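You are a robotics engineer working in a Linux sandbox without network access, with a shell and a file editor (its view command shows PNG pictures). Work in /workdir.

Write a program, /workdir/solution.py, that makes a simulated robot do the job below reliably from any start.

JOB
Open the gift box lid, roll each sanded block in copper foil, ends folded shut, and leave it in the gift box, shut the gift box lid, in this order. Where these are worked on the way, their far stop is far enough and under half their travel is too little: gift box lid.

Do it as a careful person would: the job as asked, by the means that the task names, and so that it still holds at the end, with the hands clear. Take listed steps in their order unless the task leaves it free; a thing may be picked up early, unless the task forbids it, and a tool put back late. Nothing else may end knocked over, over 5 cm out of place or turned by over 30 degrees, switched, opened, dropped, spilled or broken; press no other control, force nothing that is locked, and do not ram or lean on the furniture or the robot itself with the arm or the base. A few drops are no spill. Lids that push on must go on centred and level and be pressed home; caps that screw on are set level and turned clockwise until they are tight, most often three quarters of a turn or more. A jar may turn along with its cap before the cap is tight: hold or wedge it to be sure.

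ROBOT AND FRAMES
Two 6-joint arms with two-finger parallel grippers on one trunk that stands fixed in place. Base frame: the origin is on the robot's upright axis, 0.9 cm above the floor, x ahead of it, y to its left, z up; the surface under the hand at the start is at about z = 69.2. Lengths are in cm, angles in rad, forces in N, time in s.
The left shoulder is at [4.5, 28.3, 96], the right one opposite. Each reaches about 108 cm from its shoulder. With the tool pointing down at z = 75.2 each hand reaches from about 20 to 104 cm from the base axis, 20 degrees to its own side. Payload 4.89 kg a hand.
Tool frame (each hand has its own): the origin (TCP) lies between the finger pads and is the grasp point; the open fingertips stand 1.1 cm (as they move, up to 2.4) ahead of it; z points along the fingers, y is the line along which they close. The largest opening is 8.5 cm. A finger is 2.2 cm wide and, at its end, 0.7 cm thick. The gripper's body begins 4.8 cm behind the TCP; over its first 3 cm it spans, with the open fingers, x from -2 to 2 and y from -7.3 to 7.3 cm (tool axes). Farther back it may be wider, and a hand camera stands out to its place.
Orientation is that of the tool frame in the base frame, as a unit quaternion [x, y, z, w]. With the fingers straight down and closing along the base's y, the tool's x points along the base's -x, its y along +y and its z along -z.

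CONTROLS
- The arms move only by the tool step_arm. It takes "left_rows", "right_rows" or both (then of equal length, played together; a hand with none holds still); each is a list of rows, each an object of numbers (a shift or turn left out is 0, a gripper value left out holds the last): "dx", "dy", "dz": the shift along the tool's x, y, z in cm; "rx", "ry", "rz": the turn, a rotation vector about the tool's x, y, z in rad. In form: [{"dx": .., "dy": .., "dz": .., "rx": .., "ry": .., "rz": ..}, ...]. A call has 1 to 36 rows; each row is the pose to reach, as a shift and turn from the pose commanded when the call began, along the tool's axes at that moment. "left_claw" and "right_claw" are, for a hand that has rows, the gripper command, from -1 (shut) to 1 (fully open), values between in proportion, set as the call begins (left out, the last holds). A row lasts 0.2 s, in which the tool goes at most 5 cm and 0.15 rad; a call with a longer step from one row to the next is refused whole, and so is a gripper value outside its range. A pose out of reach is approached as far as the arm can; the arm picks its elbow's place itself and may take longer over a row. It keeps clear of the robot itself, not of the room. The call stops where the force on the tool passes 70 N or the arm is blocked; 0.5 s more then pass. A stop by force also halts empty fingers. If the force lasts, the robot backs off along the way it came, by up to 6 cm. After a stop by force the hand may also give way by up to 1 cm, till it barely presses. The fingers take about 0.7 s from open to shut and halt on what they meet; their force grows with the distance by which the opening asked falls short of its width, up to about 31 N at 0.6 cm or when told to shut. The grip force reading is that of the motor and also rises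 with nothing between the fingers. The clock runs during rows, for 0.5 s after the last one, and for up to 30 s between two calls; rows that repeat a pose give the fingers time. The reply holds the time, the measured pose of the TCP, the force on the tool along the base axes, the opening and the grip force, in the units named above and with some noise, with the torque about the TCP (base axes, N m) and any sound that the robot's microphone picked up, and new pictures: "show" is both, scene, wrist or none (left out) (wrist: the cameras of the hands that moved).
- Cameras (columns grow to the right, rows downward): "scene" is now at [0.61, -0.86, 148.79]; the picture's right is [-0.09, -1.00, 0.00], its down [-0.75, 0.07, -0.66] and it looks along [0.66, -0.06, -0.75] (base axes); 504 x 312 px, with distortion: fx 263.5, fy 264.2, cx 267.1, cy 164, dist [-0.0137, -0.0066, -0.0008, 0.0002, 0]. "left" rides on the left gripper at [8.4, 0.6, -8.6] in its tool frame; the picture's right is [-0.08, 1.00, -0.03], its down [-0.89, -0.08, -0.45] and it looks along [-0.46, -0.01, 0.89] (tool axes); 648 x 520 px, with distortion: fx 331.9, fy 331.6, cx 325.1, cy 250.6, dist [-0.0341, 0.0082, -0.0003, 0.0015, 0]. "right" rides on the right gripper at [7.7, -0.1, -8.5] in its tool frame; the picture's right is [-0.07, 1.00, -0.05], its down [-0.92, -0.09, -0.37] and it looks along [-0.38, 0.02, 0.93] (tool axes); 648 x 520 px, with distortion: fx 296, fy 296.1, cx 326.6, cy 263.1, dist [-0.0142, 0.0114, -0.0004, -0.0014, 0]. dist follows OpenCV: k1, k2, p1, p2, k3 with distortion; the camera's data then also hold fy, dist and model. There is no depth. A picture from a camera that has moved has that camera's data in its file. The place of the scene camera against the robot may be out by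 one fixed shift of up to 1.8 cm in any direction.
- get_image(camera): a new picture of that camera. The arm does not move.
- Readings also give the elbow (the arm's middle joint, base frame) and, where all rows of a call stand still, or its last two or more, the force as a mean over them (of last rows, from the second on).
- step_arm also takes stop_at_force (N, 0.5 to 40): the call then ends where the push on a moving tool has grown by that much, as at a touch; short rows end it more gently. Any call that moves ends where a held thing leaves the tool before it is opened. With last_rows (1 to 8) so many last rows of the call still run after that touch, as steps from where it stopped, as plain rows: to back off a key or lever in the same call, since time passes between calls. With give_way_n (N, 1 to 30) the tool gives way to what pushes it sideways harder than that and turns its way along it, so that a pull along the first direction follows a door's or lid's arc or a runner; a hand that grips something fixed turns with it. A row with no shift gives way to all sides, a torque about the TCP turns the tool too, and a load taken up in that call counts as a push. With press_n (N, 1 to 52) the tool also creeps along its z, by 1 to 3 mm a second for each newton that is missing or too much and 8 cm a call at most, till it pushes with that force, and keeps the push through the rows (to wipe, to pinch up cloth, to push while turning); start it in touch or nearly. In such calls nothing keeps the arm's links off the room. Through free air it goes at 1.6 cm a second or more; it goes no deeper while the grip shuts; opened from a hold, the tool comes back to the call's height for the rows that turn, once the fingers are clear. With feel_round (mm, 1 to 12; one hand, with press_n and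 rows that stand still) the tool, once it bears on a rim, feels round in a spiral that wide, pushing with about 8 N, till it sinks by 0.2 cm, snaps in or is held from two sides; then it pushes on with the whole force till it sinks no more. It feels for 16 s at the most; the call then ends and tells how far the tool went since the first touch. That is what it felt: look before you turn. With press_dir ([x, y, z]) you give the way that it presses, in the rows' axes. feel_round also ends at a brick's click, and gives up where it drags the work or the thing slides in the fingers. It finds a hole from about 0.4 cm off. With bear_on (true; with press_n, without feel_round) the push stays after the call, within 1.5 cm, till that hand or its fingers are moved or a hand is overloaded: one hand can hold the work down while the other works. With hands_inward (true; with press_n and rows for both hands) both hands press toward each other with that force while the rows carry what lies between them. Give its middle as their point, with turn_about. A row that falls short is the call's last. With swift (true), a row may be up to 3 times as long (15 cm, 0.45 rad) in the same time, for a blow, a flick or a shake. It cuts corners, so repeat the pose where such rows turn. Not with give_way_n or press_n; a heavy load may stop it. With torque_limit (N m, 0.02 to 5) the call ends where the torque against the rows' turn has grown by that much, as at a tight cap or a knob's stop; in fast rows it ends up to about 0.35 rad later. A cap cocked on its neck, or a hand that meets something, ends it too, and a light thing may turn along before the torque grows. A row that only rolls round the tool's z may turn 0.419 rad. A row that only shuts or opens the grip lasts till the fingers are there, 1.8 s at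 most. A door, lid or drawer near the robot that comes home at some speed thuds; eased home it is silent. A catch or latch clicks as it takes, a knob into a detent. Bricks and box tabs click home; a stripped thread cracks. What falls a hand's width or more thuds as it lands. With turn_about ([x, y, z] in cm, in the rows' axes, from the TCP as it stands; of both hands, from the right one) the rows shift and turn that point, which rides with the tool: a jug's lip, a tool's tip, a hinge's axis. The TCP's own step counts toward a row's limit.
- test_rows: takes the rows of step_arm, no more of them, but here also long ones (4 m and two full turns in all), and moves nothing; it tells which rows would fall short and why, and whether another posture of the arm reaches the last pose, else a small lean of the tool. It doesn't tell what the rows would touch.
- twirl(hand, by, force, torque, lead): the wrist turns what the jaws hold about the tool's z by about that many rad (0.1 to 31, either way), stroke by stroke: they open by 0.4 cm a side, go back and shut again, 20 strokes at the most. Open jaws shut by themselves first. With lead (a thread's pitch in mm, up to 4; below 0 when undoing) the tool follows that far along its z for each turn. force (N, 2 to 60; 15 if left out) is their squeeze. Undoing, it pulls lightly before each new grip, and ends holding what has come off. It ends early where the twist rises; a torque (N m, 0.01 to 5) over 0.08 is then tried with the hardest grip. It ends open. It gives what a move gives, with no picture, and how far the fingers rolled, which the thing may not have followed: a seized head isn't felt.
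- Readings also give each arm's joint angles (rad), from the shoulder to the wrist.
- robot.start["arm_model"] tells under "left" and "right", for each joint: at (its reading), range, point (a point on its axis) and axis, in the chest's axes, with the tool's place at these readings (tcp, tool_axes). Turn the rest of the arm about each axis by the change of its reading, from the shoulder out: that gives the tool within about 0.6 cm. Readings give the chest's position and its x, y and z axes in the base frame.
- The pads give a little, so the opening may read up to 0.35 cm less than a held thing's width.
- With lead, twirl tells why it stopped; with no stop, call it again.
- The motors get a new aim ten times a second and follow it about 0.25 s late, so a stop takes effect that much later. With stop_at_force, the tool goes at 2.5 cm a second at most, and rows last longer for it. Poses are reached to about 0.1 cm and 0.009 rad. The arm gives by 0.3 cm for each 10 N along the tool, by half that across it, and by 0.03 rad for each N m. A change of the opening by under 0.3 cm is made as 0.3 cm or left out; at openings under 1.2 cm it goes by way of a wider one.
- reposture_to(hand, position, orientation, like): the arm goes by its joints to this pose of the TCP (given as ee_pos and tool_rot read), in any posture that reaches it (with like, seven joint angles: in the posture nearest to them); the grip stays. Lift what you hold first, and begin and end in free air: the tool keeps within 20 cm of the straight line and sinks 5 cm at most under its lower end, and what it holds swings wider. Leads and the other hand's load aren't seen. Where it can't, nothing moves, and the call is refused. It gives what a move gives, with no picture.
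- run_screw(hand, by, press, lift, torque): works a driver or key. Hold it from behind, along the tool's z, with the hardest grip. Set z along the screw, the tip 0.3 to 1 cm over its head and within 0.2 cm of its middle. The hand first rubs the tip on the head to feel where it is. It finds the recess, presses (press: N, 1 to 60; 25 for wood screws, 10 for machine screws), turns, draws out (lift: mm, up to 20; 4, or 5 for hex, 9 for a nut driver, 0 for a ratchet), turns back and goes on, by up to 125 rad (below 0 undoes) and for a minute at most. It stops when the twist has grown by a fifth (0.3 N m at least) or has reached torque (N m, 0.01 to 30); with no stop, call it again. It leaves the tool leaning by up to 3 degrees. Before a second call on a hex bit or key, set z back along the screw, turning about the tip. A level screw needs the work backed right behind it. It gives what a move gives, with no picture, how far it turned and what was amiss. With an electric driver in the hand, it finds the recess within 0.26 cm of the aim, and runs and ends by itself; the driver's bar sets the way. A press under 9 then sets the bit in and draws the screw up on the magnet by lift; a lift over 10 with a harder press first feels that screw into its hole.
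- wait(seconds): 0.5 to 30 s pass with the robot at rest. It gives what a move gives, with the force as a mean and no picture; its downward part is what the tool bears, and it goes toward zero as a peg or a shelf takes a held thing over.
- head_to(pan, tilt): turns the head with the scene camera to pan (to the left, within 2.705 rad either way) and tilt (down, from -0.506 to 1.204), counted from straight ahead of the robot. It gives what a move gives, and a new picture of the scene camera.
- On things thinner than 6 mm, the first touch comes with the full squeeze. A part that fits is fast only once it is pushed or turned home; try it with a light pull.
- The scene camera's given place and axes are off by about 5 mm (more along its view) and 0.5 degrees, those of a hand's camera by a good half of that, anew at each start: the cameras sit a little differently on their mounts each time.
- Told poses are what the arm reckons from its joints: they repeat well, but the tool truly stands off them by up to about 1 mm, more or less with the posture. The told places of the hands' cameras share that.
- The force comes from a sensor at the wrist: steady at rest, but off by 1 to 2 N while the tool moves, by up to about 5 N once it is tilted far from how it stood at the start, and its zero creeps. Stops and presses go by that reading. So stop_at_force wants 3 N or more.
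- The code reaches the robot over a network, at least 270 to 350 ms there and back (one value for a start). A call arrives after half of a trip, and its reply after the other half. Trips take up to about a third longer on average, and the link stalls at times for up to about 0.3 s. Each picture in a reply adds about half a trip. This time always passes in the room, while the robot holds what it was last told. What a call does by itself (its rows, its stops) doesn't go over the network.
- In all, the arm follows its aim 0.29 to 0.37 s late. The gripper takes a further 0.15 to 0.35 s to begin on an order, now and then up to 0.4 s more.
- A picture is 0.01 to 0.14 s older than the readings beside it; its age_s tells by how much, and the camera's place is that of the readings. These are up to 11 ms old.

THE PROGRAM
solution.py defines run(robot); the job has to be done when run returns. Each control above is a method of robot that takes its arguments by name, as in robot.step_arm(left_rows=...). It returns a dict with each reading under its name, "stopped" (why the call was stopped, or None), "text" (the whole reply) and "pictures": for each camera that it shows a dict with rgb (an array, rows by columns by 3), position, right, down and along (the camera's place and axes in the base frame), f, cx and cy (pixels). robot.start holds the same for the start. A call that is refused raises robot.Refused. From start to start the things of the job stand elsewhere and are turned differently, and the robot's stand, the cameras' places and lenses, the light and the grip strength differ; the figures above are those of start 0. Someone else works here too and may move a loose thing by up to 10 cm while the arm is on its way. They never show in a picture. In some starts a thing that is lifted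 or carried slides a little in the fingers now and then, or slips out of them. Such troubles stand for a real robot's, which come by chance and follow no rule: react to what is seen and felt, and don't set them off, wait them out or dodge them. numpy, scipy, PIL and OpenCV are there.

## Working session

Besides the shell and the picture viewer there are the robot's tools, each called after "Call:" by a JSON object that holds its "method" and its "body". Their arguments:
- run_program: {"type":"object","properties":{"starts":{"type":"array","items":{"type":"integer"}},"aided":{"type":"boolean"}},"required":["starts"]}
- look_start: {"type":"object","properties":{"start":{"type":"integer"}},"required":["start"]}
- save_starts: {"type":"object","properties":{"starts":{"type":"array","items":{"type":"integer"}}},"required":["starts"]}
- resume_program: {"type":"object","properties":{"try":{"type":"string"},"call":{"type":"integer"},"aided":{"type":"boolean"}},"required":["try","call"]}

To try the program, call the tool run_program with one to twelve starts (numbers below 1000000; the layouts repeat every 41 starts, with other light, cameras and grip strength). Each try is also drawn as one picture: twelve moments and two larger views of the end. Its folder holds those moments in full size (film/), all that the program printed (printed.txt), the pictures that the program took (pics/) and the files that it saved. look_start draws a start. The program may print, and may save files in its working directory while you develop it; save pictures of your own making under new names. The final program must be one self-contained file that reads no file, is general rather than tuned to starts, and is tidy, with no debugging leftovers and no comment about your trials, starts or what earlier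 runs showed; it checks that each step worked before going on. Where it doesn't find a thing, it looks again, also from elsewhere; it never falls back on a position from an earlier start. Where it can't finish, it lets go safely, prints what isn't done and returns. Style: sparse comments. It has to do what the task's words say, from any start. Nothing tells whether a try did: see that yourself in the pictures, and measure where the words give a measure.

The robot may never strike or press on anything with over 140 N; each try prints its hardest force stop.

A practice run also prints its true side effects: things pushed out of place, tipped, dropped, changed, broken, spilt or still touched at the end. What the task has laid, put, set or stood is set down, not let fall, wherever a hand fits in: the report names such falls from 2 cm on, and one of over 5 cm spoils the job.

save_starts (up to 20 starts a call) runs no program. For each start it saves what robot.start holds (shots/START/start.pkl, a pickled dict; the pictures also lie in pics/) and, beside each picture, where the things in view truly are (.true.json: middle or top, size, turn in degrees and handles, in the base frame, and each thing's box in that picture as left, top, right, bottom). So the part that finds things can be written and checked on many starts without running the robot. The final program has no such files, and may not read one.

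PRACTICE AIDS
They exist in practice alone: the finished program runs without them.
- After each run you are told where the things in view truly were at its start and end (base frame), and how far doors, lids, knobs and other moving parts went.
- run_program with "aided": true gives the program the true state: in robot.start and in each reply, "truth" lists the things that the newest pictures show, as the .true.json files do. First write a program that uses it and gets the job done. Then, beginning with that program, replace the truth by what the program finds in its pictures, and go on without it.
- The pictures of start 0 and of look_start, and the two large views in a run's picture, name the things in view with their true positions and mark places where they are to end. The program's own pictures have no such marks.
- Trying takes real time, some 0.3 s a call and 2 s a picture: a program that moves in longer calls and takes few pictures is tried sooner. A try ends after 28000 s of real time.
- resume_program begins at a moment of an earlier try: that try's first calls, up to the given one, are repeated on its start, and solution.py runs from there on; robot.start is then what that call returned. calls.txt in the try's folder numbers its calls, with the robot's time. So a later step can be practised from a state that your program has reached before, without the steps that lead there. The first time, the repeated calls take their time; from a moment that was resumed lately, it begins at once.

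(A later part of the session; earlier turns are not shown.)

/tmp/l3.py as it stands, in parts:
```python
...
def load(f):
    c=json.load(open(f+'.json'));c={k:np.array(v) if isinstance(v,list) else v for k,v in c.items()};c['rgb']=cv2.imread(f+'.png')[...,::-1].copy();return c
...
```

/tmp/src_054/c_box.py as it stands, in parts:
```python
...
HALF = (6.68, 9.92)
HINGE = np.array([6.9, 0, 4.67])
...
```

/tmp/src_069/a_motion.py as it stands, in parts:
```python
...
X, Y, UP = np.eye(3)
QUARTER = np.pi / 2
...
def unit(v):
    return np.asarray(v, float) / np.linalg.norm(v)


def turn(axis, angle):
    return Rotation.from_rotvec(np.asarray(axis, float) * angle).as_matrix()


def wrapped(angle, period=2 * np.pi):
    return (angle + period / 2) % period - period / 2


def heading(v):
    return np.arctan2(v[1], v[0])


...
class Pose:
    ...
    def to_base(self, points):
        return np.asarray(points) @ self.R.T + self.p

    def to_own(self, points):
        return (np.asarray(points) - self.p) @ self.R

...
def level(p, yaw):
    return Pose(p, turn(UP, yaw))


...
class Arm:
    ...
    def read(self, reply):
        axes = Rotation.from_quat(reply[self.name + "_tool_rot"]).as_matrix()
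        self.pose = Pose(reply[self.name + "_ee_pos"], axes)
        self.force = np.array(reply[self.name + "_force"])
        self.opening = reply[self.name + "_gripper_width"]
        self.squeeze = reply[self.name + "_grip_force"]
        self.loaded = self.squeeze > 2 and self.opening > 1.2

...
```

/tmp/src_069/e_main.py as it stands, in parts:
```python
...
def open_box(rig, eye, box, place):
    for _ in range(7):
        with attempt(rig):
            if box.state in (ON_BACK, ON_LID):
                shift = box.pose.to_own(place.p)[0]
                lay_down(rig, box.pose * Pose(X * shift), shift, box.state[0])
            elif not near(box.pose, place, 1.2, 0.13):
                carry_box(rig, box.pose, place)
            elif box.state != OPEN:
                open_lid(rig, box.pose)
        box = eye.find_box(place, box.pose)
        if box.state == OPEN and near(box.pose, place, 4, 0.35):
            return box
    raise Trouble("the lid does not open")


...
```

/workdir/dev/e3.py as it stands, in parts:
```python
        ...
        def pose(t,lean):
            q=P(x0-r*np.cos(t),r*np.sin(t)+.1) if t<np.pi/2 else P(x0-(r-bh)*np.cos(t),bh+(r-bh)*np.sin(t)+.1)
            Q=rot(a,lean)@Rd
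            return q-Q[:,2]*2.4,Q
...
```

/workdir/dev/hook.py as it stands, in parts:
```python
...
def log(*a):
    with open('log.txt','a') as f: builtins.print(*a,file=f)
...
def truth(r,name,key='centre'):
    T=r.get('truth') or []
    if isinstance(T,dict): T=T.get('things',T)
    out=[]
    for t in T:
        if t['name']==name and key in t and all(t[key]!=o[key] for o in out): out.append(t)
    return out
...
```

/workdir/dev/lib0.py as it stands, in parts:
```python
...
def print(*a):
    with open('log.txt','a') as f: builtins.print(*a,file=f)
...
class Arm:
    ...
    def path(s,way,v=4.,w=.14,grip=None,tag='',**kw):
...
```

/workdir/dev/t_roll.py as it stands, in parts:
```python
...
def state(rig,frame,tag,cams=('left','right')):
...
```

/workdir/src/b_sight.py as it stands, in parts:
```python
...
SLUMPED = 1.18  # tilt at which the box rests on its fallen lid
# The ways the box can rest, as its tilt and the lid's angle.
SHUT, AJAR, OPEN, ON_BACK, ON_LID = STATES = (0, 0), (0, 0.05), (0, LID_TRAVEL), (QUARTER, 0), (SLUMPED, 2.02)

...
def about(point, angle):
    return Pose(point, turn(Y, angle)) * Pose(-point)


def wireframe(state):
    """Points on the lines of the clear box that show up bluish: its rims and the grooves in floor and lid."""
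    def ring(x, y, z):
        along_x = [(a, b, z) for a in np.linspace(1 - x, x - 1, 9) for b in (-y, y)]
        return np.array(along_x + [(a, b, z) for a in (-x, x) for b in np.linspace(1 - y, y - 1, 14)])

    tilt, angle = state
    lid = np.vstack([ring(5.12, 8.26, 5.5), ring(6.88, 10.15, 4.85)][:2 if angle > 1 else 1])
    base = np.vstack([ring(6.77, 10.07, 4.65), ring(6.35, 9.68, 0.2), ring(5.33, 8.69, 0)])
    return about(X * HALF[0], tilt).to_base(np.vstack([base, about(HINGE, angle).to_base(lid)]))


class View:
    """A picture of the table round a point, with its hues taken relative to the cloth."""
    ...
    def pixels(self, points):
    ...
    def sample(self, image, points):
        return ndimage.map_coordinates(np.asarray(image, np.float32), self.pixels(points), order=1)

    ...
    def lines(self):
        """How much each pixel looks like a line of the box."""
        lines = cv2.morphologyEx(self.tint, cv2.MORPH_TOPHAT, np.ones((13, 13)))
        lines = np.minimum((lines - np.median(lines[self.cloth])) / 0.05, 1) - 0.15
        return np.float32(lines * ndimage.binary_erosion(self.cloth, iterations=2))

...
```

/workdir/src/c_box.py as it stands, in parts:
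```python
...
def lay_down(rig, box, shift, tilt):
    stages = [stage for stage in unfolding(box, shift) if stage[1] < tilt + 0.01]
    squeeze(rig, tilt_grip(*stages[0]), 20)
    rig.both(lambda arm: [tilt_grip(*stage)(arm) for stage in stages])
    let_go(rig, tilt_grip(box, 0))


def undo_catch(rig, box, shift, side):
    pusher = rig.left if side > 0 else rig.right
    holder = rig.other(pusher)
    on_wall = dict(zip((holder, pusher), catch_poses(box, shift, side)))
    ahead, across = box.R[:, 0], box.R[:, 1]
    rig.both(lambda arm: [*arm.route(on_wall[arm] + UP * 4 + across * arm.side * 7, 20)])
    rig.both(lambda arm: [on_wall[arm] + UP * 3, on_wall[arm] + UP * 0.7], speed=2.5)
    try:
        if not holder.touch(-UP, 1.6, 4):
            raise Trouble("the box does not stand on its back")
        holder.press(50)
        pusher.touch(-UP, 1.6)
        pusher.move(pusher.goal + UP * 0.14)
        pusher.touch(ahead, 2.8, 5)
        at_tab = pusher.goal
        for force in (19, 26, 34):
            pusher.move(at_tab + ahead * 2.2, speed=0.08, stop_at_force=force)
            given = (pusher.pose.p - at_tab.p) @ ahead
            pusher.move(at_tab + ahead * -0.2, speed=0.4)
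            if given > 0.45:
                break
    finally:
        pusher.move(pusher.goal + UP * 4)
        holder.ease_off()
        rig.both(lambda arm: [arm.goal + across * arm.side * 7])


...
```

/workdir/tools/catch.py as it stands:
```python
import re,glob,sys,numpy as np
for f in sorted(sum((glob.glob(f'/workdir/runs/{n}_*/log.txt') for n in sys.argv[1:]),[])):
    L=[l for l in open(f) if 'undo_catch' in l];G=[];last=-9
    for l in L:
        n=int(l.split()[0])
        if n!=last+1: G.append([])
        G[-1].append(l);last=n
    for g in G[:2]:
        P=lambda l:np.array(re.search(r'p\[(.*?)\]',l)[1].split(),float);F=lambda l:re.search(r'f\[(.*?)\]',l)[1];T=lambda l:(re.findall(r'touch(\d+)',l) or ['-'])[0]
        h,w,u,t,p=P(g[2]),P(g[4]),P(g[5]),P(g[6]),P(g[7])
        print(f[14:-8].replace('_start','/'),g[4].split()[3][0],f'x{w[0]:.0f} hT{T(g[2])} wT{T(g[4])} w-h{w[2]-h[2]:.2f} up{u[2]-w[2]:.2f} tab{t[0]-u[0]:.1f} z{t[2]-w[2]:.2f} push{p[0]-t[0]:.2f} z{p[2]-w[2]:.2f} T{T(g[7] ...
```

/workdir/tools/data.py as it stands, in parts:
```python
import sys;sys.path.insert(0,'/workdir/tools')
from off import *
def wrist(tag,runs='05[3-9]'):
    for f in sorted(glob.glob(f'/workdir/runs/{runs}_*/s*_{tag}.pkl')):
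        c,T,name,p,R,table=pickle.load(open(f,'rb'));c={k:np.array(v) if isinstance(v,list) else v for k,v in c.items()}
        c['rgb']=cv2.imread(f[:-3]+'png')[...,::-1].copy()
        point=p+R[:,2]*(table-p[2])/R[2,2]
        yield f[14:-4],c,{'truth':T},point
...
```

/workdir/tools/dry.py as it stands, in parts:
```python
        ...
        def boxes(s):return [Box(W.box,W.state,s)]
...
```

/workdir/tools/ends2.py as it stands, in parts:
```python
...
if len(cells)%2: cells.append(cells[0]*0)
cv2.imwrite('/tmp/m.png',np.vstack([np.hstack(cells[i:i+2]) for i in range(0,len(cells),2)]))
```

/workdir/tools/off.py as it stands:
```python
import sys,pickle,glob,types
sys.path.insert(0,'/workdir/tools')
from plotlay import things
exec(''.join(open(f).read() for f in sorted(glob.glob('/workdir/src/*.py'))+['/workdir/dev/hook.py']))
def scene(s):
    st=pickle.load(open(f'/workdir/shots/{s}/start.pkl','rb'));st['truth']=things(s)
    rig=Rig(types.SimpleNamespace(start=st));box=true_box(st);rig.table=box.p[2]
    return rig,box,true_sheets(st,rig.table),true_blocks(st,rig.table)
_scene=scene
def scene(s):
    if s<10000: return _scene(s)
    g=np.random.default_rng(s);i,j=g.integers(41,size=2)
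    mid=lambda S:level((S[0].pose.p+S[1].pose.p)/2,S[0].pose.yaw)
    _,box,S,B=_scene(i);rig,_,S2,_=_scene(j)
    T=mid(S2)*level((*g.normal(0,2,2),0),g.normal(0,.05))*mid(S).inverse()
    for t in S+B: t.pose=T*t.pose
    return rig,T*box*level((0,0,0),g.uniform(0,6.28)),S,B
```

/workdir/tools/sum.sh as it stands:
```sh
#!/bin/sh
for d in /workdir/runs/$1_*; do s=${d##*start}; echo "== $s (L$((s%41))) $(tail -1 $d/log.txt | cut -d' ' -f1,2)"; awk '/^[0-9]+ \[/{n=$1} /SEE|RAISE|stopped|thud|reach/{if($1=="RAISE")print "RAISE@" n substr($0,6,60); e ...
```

Call:
{"method": "run_program", "body": {"starts": [21,2054,15,16,2060,33,4,8], "aided": true}}

```text
start 21: the program ran to its end; ended at 220 s after 82 calls; force stops 0; side effects: none; picture: runs/070_start21/film.png
truly, at the start (base frame, cm): gift box lid middle [88.5, 4.8, 75.6], turned to -0.0 degrees (shut 0.0, open 175.0); gift box top [88.4, 4.8, 70.5], turned 76.0 degrees; copper foil sheet middle [67.6, 10.9, 70.3], its own corners [[59.6, 20.8, 70.5], [58.8, 1.8, 70.5], [75.7, 1.1, 70.5], [76.5, 20.1, 70.5]], 100% lying open; copper foil sheet middle [66.7, -12.1, 70.3], its own corners [[58.7, -2.2, 70.5], [57.9, -21.2, 70.5], [74.8, -21.9, 70.5], [75.6, -2.9, 70.5]], 100% lying open; sanded block middle [83.9, 23.3, 71.1], turned 123.0 degrees; sanded block middle [92.4, -22.6, 71.1], turned 92.0 degrees
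truly, at the end (base frame, cm): gift box lid middle [86.8, 3.9, 75.6], turned to -0.0 degrees (shut 0.0, open 175.0); gift box top [86.9, 3.9, 70.5], turned -94.0 degrees; copper foil sheet middle [67.7, 10.9, 70.3], its own corners [[59.6, 20.8, 70.5], [58.8, 1.8, 70.5], [75.7, 1.1, 70.5], [76.5, 20.1, 70.5]], 100% lying open; copper foil sheet middle [66.7, -12.1, 70.3], its own corners [[58.7, -2.2, 70.5], [57.9, -21.2, 70.5], [74.8, -21.9, 70.5], [75.6, -2.9, 70.5]], 100% lying open; sanded block middle [83.9, 23.3, 71.1], turned 123.0 degrees; sanded block middle [92.4, -22.6, 71.1], turned 92.0 degrees; gift box middle [86.7, 3.9, 72.6], turned -94.0 degrees
truly, parts that move: gift box lid turns from 0 (shut) to 175 (open) degrees: -0 at the start, -0 to 175 on the way, -0 at the end

start 2054: the program ran to its end; ended at 197 s after 68 calls; force stops 0; side effects: none; picture: runs/070_start2054/film.png
truly, at the start (base frame, cm): gift box lid middle [87.2, 4.2, 75.5], turned to -0.0 degrees (shut 0.0, open 175.0); gift box top [87.3, 4.1, 70.4], turned -137.0 degrees; copper foil sheet middle [57.5, 11.1, 70.2], its own corners [[48.7, 20.3, 70.4], [49.4, 1.3, 70.4], [66.3, 1.9, 70.4], [65.7, 20.9, 70.4]], 100% lying open; copper foil sheet middle [58.3, -11.9, 70.2], its own corners [[49.5, -2.7, 70.4], [50.1, -21.7, 70.4], [67.1, -21.1, 70.4], [66.5, -2.1, 70.4]], 100% lying open; sanded block middle [71.2, 23.3, 71.0], turned 109.0 degrees; sanded block middle [73.6, -19.3, 71.0], turned -28.0 degrees
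truly, at the end (base frame, cm): gift box lid middle [87.5, 2.9, 75.5], turned to -0.0 degrees (shut 0.0, open 175.0); gift box top [87.6, 2.8, 70.4], turned -94.0 degrees; copper foil sheet middle [57.5, 11.1, 70.2], its own corners [[48.7, 20.3, 70.4], [49.4, 1.3, 70.4], [66.3, 1.9, 70.4], [65.7, 20.9, 70.4]], 100% lying open; copper foil sheet middle [58.3, -11.9, 70.2], its own corners [[49.5, -2.7, 70.4], [50.1, -21.7, 70.4], [67.1, -21.1, 70.4], [66.5, -2.1, 70.4]], 100% lying open; sanded block middle [71.2, 23.3, 71.0], turned 109.0 degrees; sanded block middle [73.6, -19.3, 71.0], turned -28.0 degrees; gift box middle [87.4, 2.9, 72.5], turned -94.0 degrees
truly, parts that move: gift box lid turns from 0 (shut) to 175 (open) degrees: -0 at the start, -0 to 175 on the way, -0 at the end

start 15: the program ran to its end; ended at 208 s after 70 calls; force stops 0; side effects: none; picture: runs/070_start15/film.png
truly, at the start (base frame, cm): gift box lid middle [75.9, -12.0, 74.6], turned to -0.0 degrees (shut 0.0, open 175.0); gift box top [76.0, -12.0, 69.6], turned -73.0 degrees; copper foil sheet middle [53.0, 7.3, 69.3], its own corners [[45.6, 17.7, 69.6], [43.5, -1.2, 69.6], [60.3, -3.1, 69.6], [62.5, 15.8, 69.6]], 100% lying open; copper foil sheet middle [50.4, -15.5, 69.3], its own corners [[43.1, -5.1, 69.6], [41.0, -24.0, 69.6], [57.8, -25.9, 69.6], [59.9, -7.1, 69.6]], 100% lying open; sanded block middle [77.0, 10.3, 70.1], turned 163.0 degrees; sanded block middle [68.1, -26.6, 70.1], turned 140.0 degrees; gift box middle [75.8, -12.0, 71.6], turned -73.0 degrees
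truly, at the end (base frame, cm): gift box lid middle [75.9, -9.7, 74.6], turned to -0.0 degrees (shut 0.0, open 175.0); gift box top [76.0, -9.7, 69.6], turned -89.0 degrees; copper foil sheet middle [53.0, 7.3, 69.3], its own corners [[45.6, 17.7, 69.6], [43.5, -1.2, 69.6], [60.3, -3.1, 69.6], [62.5, 15.8, 69.6]], 100% lying open; copper foil sheet middle [50.4, -15.5, 69.3], its own corners [[43.1, -5.1, 69.6], [41.0, -24.0, 69.6], [57.8, -25.9, 69.6], [59.9, -7.1, 69.6]], 100% lying open; sanded block middle [77.0, 10.3, 70.1], turned 163.0 degrees; sanded block middle [68.1, -26.6, 70.1], turned 140.0 degrees; gift box middle [75.8, -9.7, 71.6], turned -89.0 degrees
truly, parts that move: gift box lid turns from 0 (shut) to 175 (open) degrees: -0 at the start, -0 to 175 on the way, -0 at the end

start 16: the program ran to its end; ended at 190 s after 68 calls; force stops 0; side effects: none; picture: runs/070_start16/film.png
truly, at the start (base frame, cm): gift box lid middle [61.3, 4.0, 75.7], turned to -0.0 degrees (shut 0.0, open 175.0); gift box top [61.4, 4.0, 70.6], turned -123.0 degrees; copper foil sheet middle [34.8, 13.2, 70.3], its own corners [[25.3, 21.6, 70.6], [27.5, 2.7, 70.6], [44.3, 4.7, 70.6], [42.1, 23.6, 70.6]], 100% lying open; copper foil sheet middle [37.5, -9.7, 70.3], its own corners [[28.0, -1.2, 70.6], [30.2, -20.1, 70.6], [47.0, -18.2, 70.6], [44.8, 0.7, 70.6]], 100% lying open; sanded block middle [48.7, 21.9, 71.1], turned 65.0 degrees; sanded block middle [56.8, -16.9, 71.1], turned -105.0 degrees; gift box middle [61.2, 4.1, 72.6], turned -123.0 degrees
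truly, at the end (base frame, cm): gift box lid middle [67.4, 5.7, 75.7], turned to -0.0 degrees (shut 0.0, open 175.0); gift box top [67.5, 5.7, 70.6], turned -91.0 degrees; copper foil sheet middle [34.8, 13.2, 70.3], its own corners [[25.2, 21.6, 70.6], [27.5, 2.7, 70.6], [44.3, 4.7, 70.6], [42.1, 23.6, 70.6]], 100% lying open; copper foil sheet middle [37.5, -9.7, 70.3], its own corners [[28.0, -1.2, 70.6], [30.2, -20.1, 70.6], [47.0, -18.2, 70.6], [44.8, 0.7, 70.6]], 100% lying open; sanded block middle [48.7, 21.9, 71.1], turned 65.0 degrees; sanded block middle [56.8, -16.9, 71.1], turned -105.0 degrees; gift box middle [67.3, 5.7, 72.6], turned -91.0 degrees
truly, parts that move: gift box lid turns from 0 (shut) to 175 (open) degrees: -0 at the start, -0 to 175 on the way, -0 at the end

start 2060: the program ran to its end; ended at 287 s after 120 calls; force stops 0; side effects: roll box tipped; picture: runs/070_start2060/film.png
truly, at the start (base frame, cm): gift box lid middle [72.3, 15.7, 75.1], turned to -0.0 degrees (shut 0.0, open 175.0); gift box top [72.4, 15.7, 70.0], turned -115.0 degrees; copper foil sheet middle [47.3, 26.9, 69.8], its own corners [[36.7, 34.0, 70.0], [41.5, 15.6, 70.0], [57.9, 19.8, 70.0], [53.2, 38.2, 70.0]], 100% lying open; copper foil sheet middle [53.1, 4.6, 69.8], its own corners [[42.5, 11.7, 70.0], [47.2, -6.7, 70.0], [63.7, -2.5, 70.0], [59.0, 15.9, 70.0]], 100% lying open; sanded block middle [73.1, 31.2, 70.6], turned 11.0 degrees; sanded block middle [69.7, -6.7, 70.6], turned 39.0 degrees; gift box middle [72.2, 15.8, 72.1], turned -115.0 degrees
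truly, at the end (base frame, cm): gift box lid middle [75.3, 14.4, 76.7], turned to 3.6 degrees (shut 0.0, open 175.0); gift box top [69.8, 14.4, 76.2], turned -90.0 degrees; copper foil sheet middle [47.3, 26.9, 69.8], its own corners [[36.7, 34.0, 70.0], [41.5, 15.6, 70.0], [57.9, 19.8, 70.0], [53.2, 38.2, 70.0]], 100% lying open; copper foil sheet middle [53.1, 4.6, 69.8], its own corners [[42.5, 11.7, 70.0], [47.2, -6.7, 70.0], [63.7, -2.5, 70.0], [59.0, 15.9, 70.0]], 100% lying open; sanded block middle [73.1, 31.2, 70.6], turned 11.0 degrees; sanded block middle [69.7, -6.7, 70.6], turned 39.0 degrees; gift box middle [71.8, 14.4, 76.6], turned -90.0 degrees
truly, parts that move: gift box lid turns from 0 (shut) to 175 (open) degrees: -0 at the start, -0 to 4.1 on the way, 3.6 at the end

start 33: the program ran to its end; ended at 240 s after 104 calls; force stops 0; side effects: roll box tipped; picture: runs/070_start33/film.png
truly, at the start (base frame, cm): gift box lid middle [77.2, -18.9, 75.7], turned to -0.0 degrees (shut 0.0, open 175.0); gift box top [77.2, -18.9, 70.6], turned 110.0 degrees; copper foil sheet middle [57.4, 7.7, 70.4], its own corners [[51.5, 19.0, 70.6], [46.9, 0.5, 70.6], [63.4, -3.5, 70.6], [67.9, 15.0, 70.6]], 100% lying open; copper foil sheet middle [52.0, -14.6, 70.4], its own corners [[46.0, -3.4, 70.6], [41.5, -21.8, 70.6], [58.0, -25.9, 70.6], [62.5, -7.4, 70.6]], 100% lying open; sanded block middle [81.8, 7.0, 71.2], turned 54.0 degrees; sanded block middle [68.6, -33.0, 71.2], turned -37.0 degrees
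truly, at the end (base frame, cm): gift box lid middle [76.9, -17.0, 77.3], turned to 2.9 degrees (shut 0.0, open 175.0); gift box top [71.5, -17.0, 76.8], turned -90.0 degrees; copper foil sheet middle [57.4, 7.7, 70.4], its own corners [[51.5, 19.0, 70.6], [46.9, 0.5, 70.6], [63.4, -3.5, 70.6], [67.9, 15.0, 70.6]], 100% lying open; copper foil sheet middle [52.0, -14.6, 70.4], its own corners [[46.0, -3.4, 70.6], [41.5, -21.8, 70.6], [58.0, -25.9, 70.6], [62.5, -7.4, 70.6]], 100% lying open; sanded block middle [81.8, 7.0, 71.2], turned 54.0 degrees; sanded block middle [68.6, -33.0, 71.2], turned -37.0 degrees; gift box middle [73.5, -17.0, 77.2], turned -90.0 degrees
truly, parts that move: gift box lid turns from 0 (shut) to 175 (open) degrees: -0 at the start, -0 to 2.9 on the way, 2.9 at the end

start 4: the program ran to its end; ended at 202 s after 91 calls; force stops 0; side effects: roll box tipped; picture: runs/070_start4/film.png
truly, at the start (base frame, cm): gift box lid middle [87.2, 4.2, 75.5], turned to -0.0 degrees (shut 0.0, open 175.0); gift box top [87.3, 4.1, 70.4], turned -137.0 degrees; copper foil sheet middle [57.5, 11.1, 70.2], its own corners [[48.7, 20.3, 70.4], [49.4, 1.3, 70.4], [66.3, 1.9, 70.4], [65.7, 20.9, 70.4]], 100% lying open; copper foil sheet middle [58.3, -11.9, 70.2], its own corners [[49.5, -2.7, 70.4], [50.1, -21.7, 70.4], [67.1, -21.1, 70.4], [66.5, -2.1, 70.4]], 100% lying open; sanded block middle [71.2, 23.3, 71.0], turned 109.0 degrees; sanded block middle [73.6, -19.3, 71.0], turned -28.0 degrees
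truly, at the end (base frame, cm): gift box lid middle [81.0, 4.0, 77.1], turned to 2.9 degrees (shut 0.0, open 175.0); gift box top [75.5, 4.1, 76.6], turned -91.0 degrees; copper foil sheet middle [57.5, 11.1, 70.2], its own corners [[48.7, 20.3, 70.4], [49.4, 1.3, 70.4], [66.3, 1.9, 70.4], [65.7, 20.9, 70.4]], 100% lying open; copper foil sheet middle [58.3, -11.9, 70.2], its own corners [[49.5, -2.7, 70.4], [50.1, -21.7, 70.4], [67.1, -21.1, 70.4], [66.5, -2.1, 70.4]], 100% lying open; sanded block middle [71.2, 23.3, 71.0], turned 109.0 degrees; sanded block middle [73.6, -19.3, 71.0], turned -28.0 degrees; gift box middle [77.6, 4.0, 77.0], turned -91.0 degrees
truly, parts that move: gift box lid turns from 0 (shut) to 175 (open) degrees: -0 at the start, -0 to 2.9 on the way, 2.9 at the end

start 8: the program ran to its end; ended at 250 s after 100 calls; force stops 0; side effects: roll box tipped; picture: runs/070_start8/film.png
truly, at the start (base frame, cm): gift box lid middle [82.4, 12.2, 75.7], turned to -0.0 degrees (shut 0.0, open 175.0); gift box top [82.3, 12.2, 70.6], turned 123.0 degrees; copper foil sheet middle [54.7, 21.8, 70.4], its own corners [[45.8, 30.9, 70.6], [46.7, 12.0, 70.6], [63.7, 12.8, 70.6], [62.8, 31.7, 70.6]], 100% lying open; copper foil sheet middle [55.9, -1.1, 70.4], its own corners [[47.0, 8.0, 70.6], [47.9, -11.0, 70.6], [64.8, -10.2, 70.6], [63.9, 8.8, 70.6]], 100% lying open; sanded block middle [70.7, 32.0, 71.2], turned 98.0 degrees; sanded block middle [81.5, -13.3, 71.2], turned 70.0 degrees
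truly, at the end (base frame, cm): gift box lid middle [79.2, 12.2, 77.3], turned to 2.9 degrees (shut 0.0, open 175.0); gift box top [73.8, 12.2, 76.8], turned -90.0 degrees; copper foil sheet middle [54.7, 21.8, 70.4], its own corners [[45.8, 30.9, 70.6], [46.7, 12.0, 70.6], [63.7, 12.8, 70.6], [62.8, 31.7, 70.6]], 100% lying open; copper foil sheet middle [55.9, -1.1, 70.4], its own corners [[47.0, 8.0, 70.6], [47.9, -11.0, 70.6], [64.8, -10.2, 70.6], [63.9, 8.8, 70.6]], 100% lying open; sanded block middle [70.7, 32.0, 71.2], turned 98.0 degrees; sanded block middle [81.5, -13.3, 71.2], turned 70.0 degrees; gift box middle [75.8, 12.2, 77.2], turned -90.0 degrees
truly, parts that move: gift box lid turns from 0 (shut) to 175 (open) degrees: -0 at the start, -0 to 2.9 on the way, 2.9 at the end
```

```bash
cd /workdir; tools/sum.sh 070; python3 tools/catch.py 070
```

```text
== 15 (L15) 70 [208]
box12r off4.9 st0 sc107 f0.00 lid-0.0;box13r st0 sc105 f0.00 lid-0.0;box14r st2 sc150 f0.00 lid175.0;box15r st1 sc100 f0.00 lid2.9;box16r st0 sc97 f0.00 lid-0.0;done clicks 1;
== 16 (L16) 68 [190]
box11l off0.8 st0 sc109 f0.00 lid-0.0 ERR[-0.1 -0.3 0.];box12l st0 sc98 f0.00 lid-0.0;box13l st2 sc125 f0.00 lid175.0;box14l st1 sc99 f0.00 lid2.9;box15l st0 sc94 f0.00 lid-0.0;done clicks 1;
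== 2054 (L4) 68 [197]
box11r off2.7 st0 sc74 f0.00 lid-0.0;box12r st0 sc80 f0.00 lid-0.0;box13r st2 sc93 f0.00 lid175.0;box14r off1.1 st1 sc75 f0.00 lid2.9;box15r st0 sc79 f0.00 lid-0.0;done clicks 1;
== 2060 (L10) 
box12l off4.6 st0 sc97 f0.00 lid-0.0;box13l st0 sc93 f0.00 lid-0.0;RAISE@51 skip;box14l off2.9 st4 sc66 f0.00 lid2.9 ERR[0.2 -2.5 0.];RAISE@57 there is no room beside the box;box15l off2.3 st3 sc64 f0.00 lid3.6 ERR[-0.5 0.1 0.];RAISE@65 the box is not between the hands;box16l off1.9 st4 sc59 f0.00 lid3.6 ERR[0. 1. -0.];RAISE@120 a thing is not found any more;RAISE@120 CRASH Traceback (most recent call last):;
== 21 (L21) 82 [220]
box12l off4.7 st0 sc81 f0.00 lid-0.0;box13l st0 sc93 f0.00 lid-0.0;box14l st2 sc118 f0.00 lid175.0;box15l off1.0 st1 sc80 f0.00 lid2.9;76 [210] press_lid stopped in row 3 (left hand): the held thing left the tool; the commanded pose is now the m;box16l st0 sc69 f0.00 lid-0.0;done clicks 1;
== 33 (L33) 
box11r off1.4 st0 sc101 f0.00 lid-0.0;box12r st0 sc105 f0.00 lid-0.0;RAISE@59 skip;RAISE@104 a thing is not found any more;RAISE@104 CRASH Traceback (most recent call last):;
== 4 (L4) 
box11l off2.0 st0 sc88 f0.00 lid-0.0;box12l st0 sc86 f0.00 lid-0.0;RAISE@49 skip;RAISE@91 a thing is not found any more;RAISE@91 CRASH Traceback (most recent call last):;
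== 8 (L8) 
box11l off4.1 st0 sc106 f0.00 lid-0.0;box12r st0 sc83 f0.00 lid-0.0;RAISE@54 skip;RAISE@100 a thing is not found any more;RAISE@100 CRASH Traceback (most recent call last):;
070/15 R x74 hT13 wT14 w-h-0.28 up0.02 tab0.5 z0.03 push1.22 z0.26 T27 [-10 -2 3]  12
070/16 L x71 hT12 wT12 w-h-0.24 up0.10 tab0.9 z0.14 push0.75 z0.23 T21 [-9 2 2]  12
070/2054 L x76 hT13 wT12 w-h-0.13 up0.01 tab0.6 z0.10 push1.12 z0.27 T25 [-10 1 6]  12
070/2060 L x76 hT14 wT13 w-h-0.07 up0.03 tab0.8 z0.14 push0.67 z0.23 T23 [-10 2 4]  12
070/21 L x76 hT12 wT12 w-h-0.19 up0.04 tab0.4 z0.10 push0.78 z0.20 T21 [-10 1 3]  12
070/33 R x72 hT13 wT13 w-h-0.20 up0.03 tab0.6 z0.13 push0.89 z0.25 T23 [-11 -0 4]  12
070/4 L x76 hT12 wT14 w-h-0.21 up0.04 tab1.0 z0.12 push0.66 z0.23 T22 [-12 2 6]  12
070/8 L x75 hT14 wT13 w-h-0.09 up0.04 tab0.9 z0.15 push0.70 z0.25 T21 [-9 1 3]  12
```

```bash
cd /workdir && sed -i 's/pusher.move(pusher.goal + UP \* 0.14)/pusher.move(pusher.goal + UP * 0.23)/' src/c_box.py && cat > /tmp/ob.py <<'E'
import sys;sys.path.insert(0,'/workdir/tools')
from data import *
out=[]
for f,c,T,pt in wrist('box','070'):
    if f[9:] not in('2060/s14_box','33/s13_box','4/s13_box','8/s13_box'): continue
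    v=View(c,pt);v.boxes();lid=truth(T,'gift box lid')[0];pv=np.array(lid['pivot']);fw=-unit(np.cross(UP,lid['axis']))
    st=(QUARTER,np.radians(lid['now']));own=about(X*HALF[0],QUARTER).to_base(HINGE)
    P=level(pv-fw*own[0],heading(fw));P.p[2]=pt[2];L=v.lines();W=P.to_base(wireframe(st))
    print(f,P.p,pv[2]-pt[2],own,'true score',v.sample(L,W).sum().round(),[(round(s),p.p[:2].round(1),STATES.index(k)) for s,p,k in sorted(v.fits,key=lambda x:-x[0])[:3]])
    a=c['rgb'][...,::-1].copy();b=cv2.cvtColor(np.uint8((L+.3).clip(0,1.2)*210),cv2.COLOR_GRAY2BGR)
    for y,x in v.pixels(W).T: cv2.circle(b,(round(x),round(y)),1,(0,0,255),-1)
    out.append(np.vstack([a[60:400,80:560],b[60:400,80:560]]))
cv2.imwrite('/tmp/m.png',np.hstack(out))
E
python3 /tmp/ob.py
```

```text
070_start2060/s14_box [68.25 13.9  69.84] -0.13636479149830905 [11.35  0.   -0.22] true score 27.0 [(59, array([73.1, 12.6]), 4), (59, array([68.4, 14.2]), 3), (25, array([85.2,  9.8]), 2)]
070_start33/s13_box [ 65.05 -17.    70.43] -0.22636479149831246 [11.35  0.   -0.22] true score 35.0 [(59, array([ 65.3, -16. ]), 3), (35, array([ 71.3, -16.2]), 2), (31, array([ 70.2, -17.5]), 4)]
070_start4/s13_box [69.05  4.11 70.18] -0.07636479149832098 [11.35  0.   -0.22] true score -8.0 [(40, array([87.,  3.]), 3), (28, array([74.2,  3.4]), 3), (26, array([83.3,  3. ]), 4)]
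070_start8/s13_box [67.35 12.2  70.45] -0.14636479149831416 [11.35  0.   -0.22] true score 16.0 [(58, array([71.7, 12.8]), 4), (35, array([83.6,  8.5]), 0), (35, array([83.6,  8.5]), 0)]
```

View /tmp/m.png

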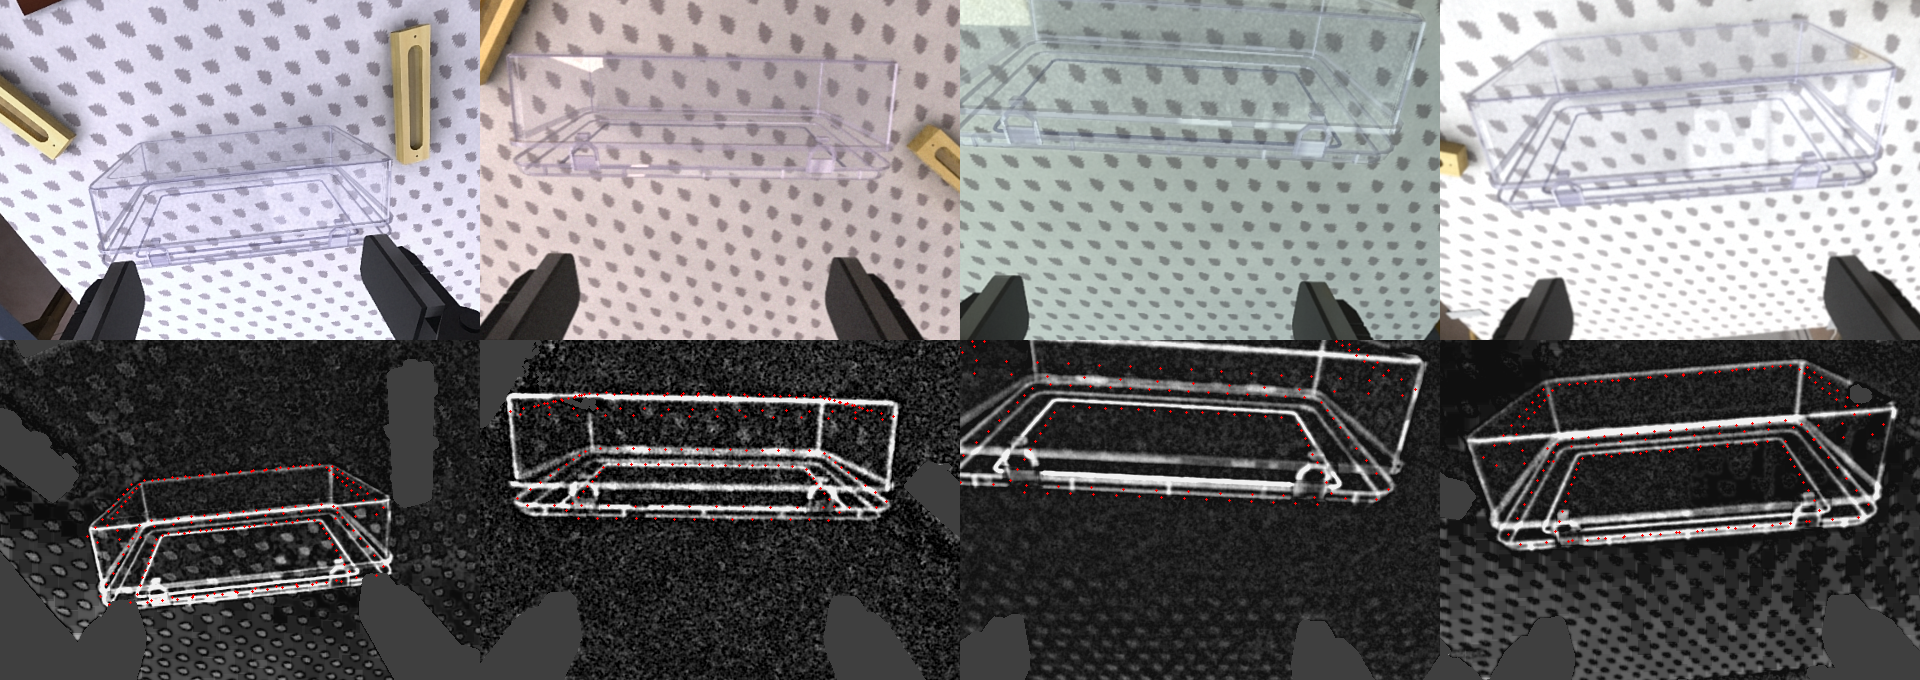

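```bash
cd /workdir && cat > tools/onback.py <<'E'
import sys;sys.path.insert(0,'/workdir/tools')
from data import *
def cases():
    for f,c,T,pt in wrist('box','070'):
        lid=truth(T,'gift box lid')
        if not lid or lid[0]['pivot'][2]-pt[2]>1: continue
        lid=lid[0];_,_,name,p,R,table=pickle.load(open(f'/workdir/runs/{f}.pkl','rb'))
        M=re.findall(r'cal \[(.*?)\]',open(f"/workdir/runs/{f.split('/')[0]}/log.txt").read());m=np.array(M[name=='right'].split(),float)
        pv=np.array(lid['pivot']);fw=-unit(np.cross(UP,lid['axis']));P=level(pv-fw*11.35,heading(fw));P.p[2]=pt[2]
        if np.hypot(*(P.to_base((9,0,0))-pt)[:2])<11: yield f,View(c,pt,R@m),P,np.radians(lid['now'])
if __name__=='__main__':
    C=[(f,v,P,a,cv2.GaussianBlur(v.lines(),(0,0),1.)) for f,v,P,a in cases()];print(len(C))
    def ring(x,y,z): return np.array([(a,b,z) for a in np.linspace(1-x,x-1,9) for b in(-y,y)]+[(a,b,z) for a in(-x,x) for b in np.linspace(1-y,y-1,14)])
    def parts(a,t):
        lid=lambda w:about(HINGE,a).to_base(w);T=about(X*HALF[0],t).to_base
        cor=np.array([(sx*(6.45+.03*z),sy*(9.72+.03*z),z) for sx in(1,-1) for sy in(1,-1) for z in np.linspace(.7,4,6)])
        return [T(w) for w in(ring(6.77,10.07,4.65),ring(6.35,9.68,.2),ring(5.33,8.69,0),lid(ring(5.12,8.26,5.5)),lid(ring(6.88,10.15,4.85)),cor)]
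    for f,v,P,a,L in C:
        def sc(x): return [v.sample(L,(P*level(x[:3],x[3])).to_base(w)).sum() for w in parts(a,QUARTER+x[4])]
        r=min((minimize(lambda x:-sum(sc(x)),x0,method='Nelder-Mead',options={'initial_simplex':[x0,*x0+np.diag((.2,.2,.2,.02,.02))]},tol=.01) for x0 in(np.array([dx,0,0,0,t]) for dx in(-.4,0,.4) for t in(-.03,0))),key=lambda r:r.fun)
        print(f[9:],round(v.drop),P.to_own(v.point)[:2].round(),r.x,np.round(sc(r.x)),round(-r.fun))
E
python3 tools/onback.py
```

```text
35
2060/s14_box 30 [ 6. -0.] [ 0.17  0.2  -0.63 -0.   -0.03] [21.  2.  9. 11. 17.  6.] 67
2060/s15_box 30 [6. 0.] [ 0.24  0.08 -0.95 -0.   -0.03] [19.  1.  9. 14. 21.  7.] 72
2060/s16_box 30 [6. 0.] [-0.08 -0.01 -0.05 -0.   -0.03] [21.  2. 10. 17. 12. -0.] 61
2060/s17_box 30 [11. -1.] [ 0.11  0.17 -0.7  -0.   -0.08] [12. 18.  5. 21. 16.  5.] 76
2060/s18_box 30 [11. -1.] [ 0.11  0.2  -0.69 -0.   -0.08] [12. 17.  5. 20. 16.  6.] 76
2060/s19_box 30 [0. 0.] [ 0.06  0.12 -0.4  -0.   -0.07] [21.  4.  2. 25. 21.  2.] 76
2060/s20_box 30 [12. -0.] [ 0.08  0.13 -0.87 -0.   -0.07] [ 8. 27. 24. 24. 17.  4.] 105
2060/s21_box 42 [11. -0.] [ 0.26  0.06 -1.53  0.   -0.08] [ 6. 22. 18. 19. 10.  4.] 80
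2060/s22_box 34 [11.  8.] [ 0.14 -0.12 -0.94 -0.   -0.07] [13. 16.  1. 21. 19.  6.] 77
2060/s23_box 34 [ 11. -10.] [ 0.21  0.46 -1.29  0.   -0.06] [11.  6. 11. 19. 16.  9.] 72
2060/s25_box 34 [11. -2.] [ 0.27  0.28 -1.53  0.01 -0.06] [ 9.  8. 14. 21. 14.  1.] 66
2060/s26_box 30 [0. 0.] [ 0.04  0.15 -0.43 -0.01 -0.07] [21.  6.  2. 27. 21.  3.] 81
33/s13_box 31 [12.  0.] [ 0.16 -0.04 -1.01 -0.   -0.07] [12. 28. 21. 22. 16. 11.] 110
33/s14_box 30 [0. 1.] [-0.42 -0.17  0.55  0.   -0.01] [22. -1.  5. 19.  9. -1.] 53
33/s15_box 30 [12.  0.] [ 0.2  -0.03 -0.98 -0.   -0.08] [12. 33. 27. 19. 13. 11.] 114
33/s16_box 31 [0. 1.] [ 0.07 -0.08 -0.42 -0.   -0.07] [20.  4.  2. 23. 21.  5.] 75
33/s17_box 43 [12. -0.] [ 0.05 -0.02 -1.36 -0.   -0.06] [ 8. 23. 24. 24. 17.  9.] 105
33/s18_box 31 [-0. -1.] [-0.47  0.08  0.62 -0.01 -0.01] [21. -1.  4. 19.  7. -1.] 49
33/s19_box 34 [12.  9.] [ 0.11 -0.29 -1.2  -0.01 -0.07] [15. 24. 27. 25. 21. 10.] 123
33/s20_box 34 [12. -9.] [ 0.12  0.14 -1.1  -0.   -0.07] [16. 31. 26. 23. 20. 11.] 127
33/s21_box 34 [13. -1.] [-0.06 -0.   -1.06 -0.01 -0.07] [12. 15. 11. 20. 15.  8.] 81
4/s13_box 27 [18.  0.] [ 0.07  0.01 -0.47 -0.01 -0.07] [ 7. 18.  1. 28. 16.  3.] 73
4/s14_box 28 [18.  0.] [ 0.02 -0.28 -0.36 -0.01 -0.04] [ 7.  5. 12. 22.  8.  2.] 55
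4/s15_box 39 [18.  0.] [ 0.1  -0.04 -1.01 -0.01 -0.07] [10. 10. -1. 19. 14.  8.] 61
4/s23_box 31 [18. -2.] [ 0.14  0.04 -0.99 -0.01 -0.04] [ 8.  2. 12. 20.  5.  9.] 55
8/s13_box 27 [15. -0.] [ 0.08  0.03 -0.47 -0.01 -0.07] [18. 15.  1. 19. 22.  1.] 77
8/s14_box 27 [15. -0.] [ 0.08  0.02 -0.49 -0.01 -0.07] [18. 15.  2. 18. 21.  1.] 76
8/s15_box 38 [15. -0.] [ 0.18  0.   -1.06 -0.   -0.02] [ 8.  3.  6. 12. 11.  7.] 47
8/s16_box 34 [15.  9.] [ 0.13 -0.2  -0.95  0.   -0.07] [15. 27. 14. 18. 15.  8.] 97
8/s17_box 31 [15. -9.] [ 0.23  0.18 -1.02  0.   -0.06] [14. 11.  2.  7. 11. 10.] 55
8/s19_box 34 [12. -0.] [ 0.17 -0.07 -1.17  0.   -0.07] [15. 33. 25. 27. 19. 10.] 129
8/s20_box 30 [ 0. -0.] [ 0.13 -0.05 -0.39  0.01 -0.07] [23.  7.  5. 22. 21.  5.] 83
8/s23_box 34 [16.  1.] [ 0.1  -0.12 -0.96  0.   -0.08] [21. 26. 15. 20. 26. 11.] 119
8/s24_box 30 [18.  1.] [ 0.62  0.79  0.3   0.   -0.13] [17. -0. 14. 37. 20.  5.] 92
8/s28_box 29 [-0. -0.] [-0.4   0.    0.41 -0.01 -0.01] [24. -1.  6. 13. 11. -1.] 52
```

```bash
cd /workdir && grep -n "UP \* 0.23" src/c_box.py; cat > /tmp/ob2.py <<'E'
import sys;sys.path.insert(0,'/workdir/tools')
from onback import *
C=[(f,v,P,a,v.lines()) for f,v,P,a in cases()]
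def ring(x,y,z,x0=0,sh=0):
    w=np.array([(a,b,z) for a in np.linspace(1-x,x-1,9) for b in(-y,y)]+[(a,b,z) for a in(-x,x) for b in np.linspace(1-y,y-1,14)]);w[:,2]+=sh*w[:,0];w[:,0]+=x0;return w
T=about(X*HALF[0],QUARTER).to_base
for name,x0,lid in(('rim',(6.77,10.07,4.65),0),('bottom',(6.35,9.68,.2),0),('groove',(5.12,8.26,5.5),1),('lidrim',(6.88,10.15,4.85),1)):
    x=np.r_[x0,0,0]
    for sg in(3,1.3):
        B=[cv2.GaussianBlur(c[4],(0,0),sg) for c in C]
        def sc(x): return -np.mean([v.sample(L,P.to_base(T(about(HINGE,a*lid).to_base(ring(*x))))).sum() for (f,v,P,a,_),L in zip(C,B)])
        x=minimize(sc,x,method='Nelder-Mead',options={'initial_simplex':[x,*x+np.diag((.2,.2,.2,.2,.02))]},tol=.005).x
    print(name,x0,x,round(-sc(np.r_[x0,0,0]),1),round(-sc(x),1))
E
python3 /tmp/ob2.py
```

```text
178:        pusher.move(pusher.goal + UP * 0.23)
rim (6.77, 10.07, 4.65) [ 6.82 10.06  4.6  -0.07  0.  ] 17.7 17.9
bottom (6.35, 9.68, 0.2) [ 6.31  9.45 -0.24  0.3   0.08] 4.2 14.6
groove (5.12, 8.26, 5.5) [ 5.    8.24  4.97 -0.11  0.06] 7.9 20.6
lidrim (6.88, 10.15, 4.85) [ 6.79 10.08  4.22 -0.06  0.06] 5.1 18.5
```

```bash
cd /workdir && python3 - <<'E'
p='src/b_sight.py';s=open(p).read()
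s=s.replace("(QUARTER, 0), (SLUMPED, 2.02)","(1.5, 0.04), (SLUMPED, 2.02)")
s=s.replace('''    """Points on the lines of the clear box that show up bluish: its rims and the grooves in floor and lid."""''','''    """Points on the rims and grooves of the clear box. A tipped box has its origin at the edge that it stands on."""''')
s=s.replace("    return about(X * HALF[0], tilt).to_base(np.vstack([base, about(HINGE, angle).to_base(lid)]))",
"    wires = np.vstack([base, about(HINGE, angle).to_base(lid)])\n    return (wires - X * (HALF[0] - 0.35)) @ turn(Y, tilt).T if tilt else wires")
open(p,'w').write(s)
p='src/e_main.py';s=open(p).read()
s=s.replace('''                shift = box.pose.to_own(place.p)[0]
                lay_down(rig, box.pose * Pose(X * shift), shift, box.state[0])''','''                ahead = box.pose.to_own(place.p)[0]
                lay_down(rig, box.pose * Pose(X * ahead), ahead + HALF[0], box.state[0])''')
open(p,'w').write(s)
p='src/c_box.py';s=open(p).read()
s=s.replace("if stage[1] < tilt + 0.01]","if stage[1] < tilt + 0.075]")
open(p,'w').write(s)
E
cat > /tmp/ob3.py <<'E'
import sys;sys.path.insert(0,'/workdir/tools')
from onback import *
for f,v,P,a in cases():
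    v.boxes();F=sorted(v.fits,key=lambda x:-x[0]);s,p,k=F[0]
    print(f[9:-4],round(v.drop),P.to_own(v.point)[:2].round(),'st',STATES.index(k),round(s),round(F[1][0]),(P.to_own(p.p)-X*HALF[0])[:2].round(1),round(wrapped(p.yaw-P.yaw),2),end=' | ')
E
python3 /tmp/ob3.py
```

```text
2060/s14 30 [ 6. -0.] st 3 65 62 [0.  0.1] -0.0 | 2060/s15 30 [6. 0.] st 3 48 44 [ 5.7 -1.7] 0.0 | 2060/s16 30 [6. 0.] st 4 62 56 [4.5 0.3] -0.0 | 2060/s17 30 [11. -1.] st 3 49 39 [0.1 0.4] -0.0 | 2060/s18 30 [11. -1.] st 3 53 38 [0.  0.1] -0.0 | 2060/s19 30 [0. 0.] st 3 45 41 [ 6.2 -0.2] -0.0 | 2060/s20 30 [12. -0.] st 3 77 45 [0.1 0.7] -0.0 | 2060/s21 42 [11. -0.] st 3 71 29 [0.2 0. ] 0.0 | 2060/s22 34 [11.  8.] st 3 55 50 [ 0.1 -0. ] 0.01 | 2060/s23 34 [ 11. -10.] st 3 45 35 [0.2 0.5] -0.0 | 2060/s25 34 [11. -2.] st 3 46 44 [0.2 0.5] -0.02 | 2060/s26 30 [0. 0.] st 3 41 40 [ 5.1 -1.7] 3.14 | 33/s13 31 [12.  0.] st 3 89 30 [0.1 0.7] -0.01 | 33/s14 30 [0. 1.] st 3 59 34 [ 0.1 -0.1] 0.0 | 33/s15 30 [12.  0.] st 3 91 30 [ 0.1 -0. ] -0.01 | 33/s16 31 [0. 1.] st 3 59 39 [ 0.1 -0.1] -0.01 | 33/s17 43 [12. -0.] st 3 82 49 [0.1 0.5] -0.0 | 33/s18 31 [-0. -1.] st 3 57 35 [ 0.  -0.1] -0.0 | 33/s19 34 [12.  9.] st 3 79 38 [ 0.1 -4. ] -0.01 | 33/s20 34 [12. -9.] st 3 91 40 [0.1 3.7] -0.01 | 33/s21 34 [13. -1.] st 3 59 34 [-0.   0.7] -0.0 | 4/s13 27 [18.  0.] st 3 58 27 [-0. -0.] -0.01 | 4/s14 28 [18.  0.] st 3 58 27 [-0. -0.] -0.0 | 4/s15 39 [18.  0.] st 3 45 31 [-0. -0.] -0.01 | 4/s23 31 [18. -2.] st 3 57 26 [-0.  -0.1] -0.0 | 8/s13 27 [15. -0.] st 4 56 47 [ 4.6 -3.7] -0.01 | 8/s14 27 [15. -0.] st 4 51 47 [ 4.5 -6. ] -0.01 | 8/s15 38 [15. -0.] st 4 39 31 [ 5.2 -1.1] -0.01 | 8/s16 34 [15.  9.] st 3 75 56 [ 0.1 -0.1] 0.01 | 8/s17 31 [15. -9.] st 3 23 21 [10.9  0.1] 3.13 | 8/s19 34 [12. -0.] st 3 108 48 [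 0.1 -0. ] 0.0 | 8/s20 30 [ 0. -0.] st 3 66 46 [0.1 0. ] 0.01 | 8/s23 34 [16.  1.] st 3 86 62 [0.  0.1] 0.01 | 8/s24 30 [18.  1.] st 3 45 36 [-0.1  0.6] 0.05 | 8/s28 29 [-0. -0.] st 3 61 41 [ 0.1 -0. ] -0.01 | 
```

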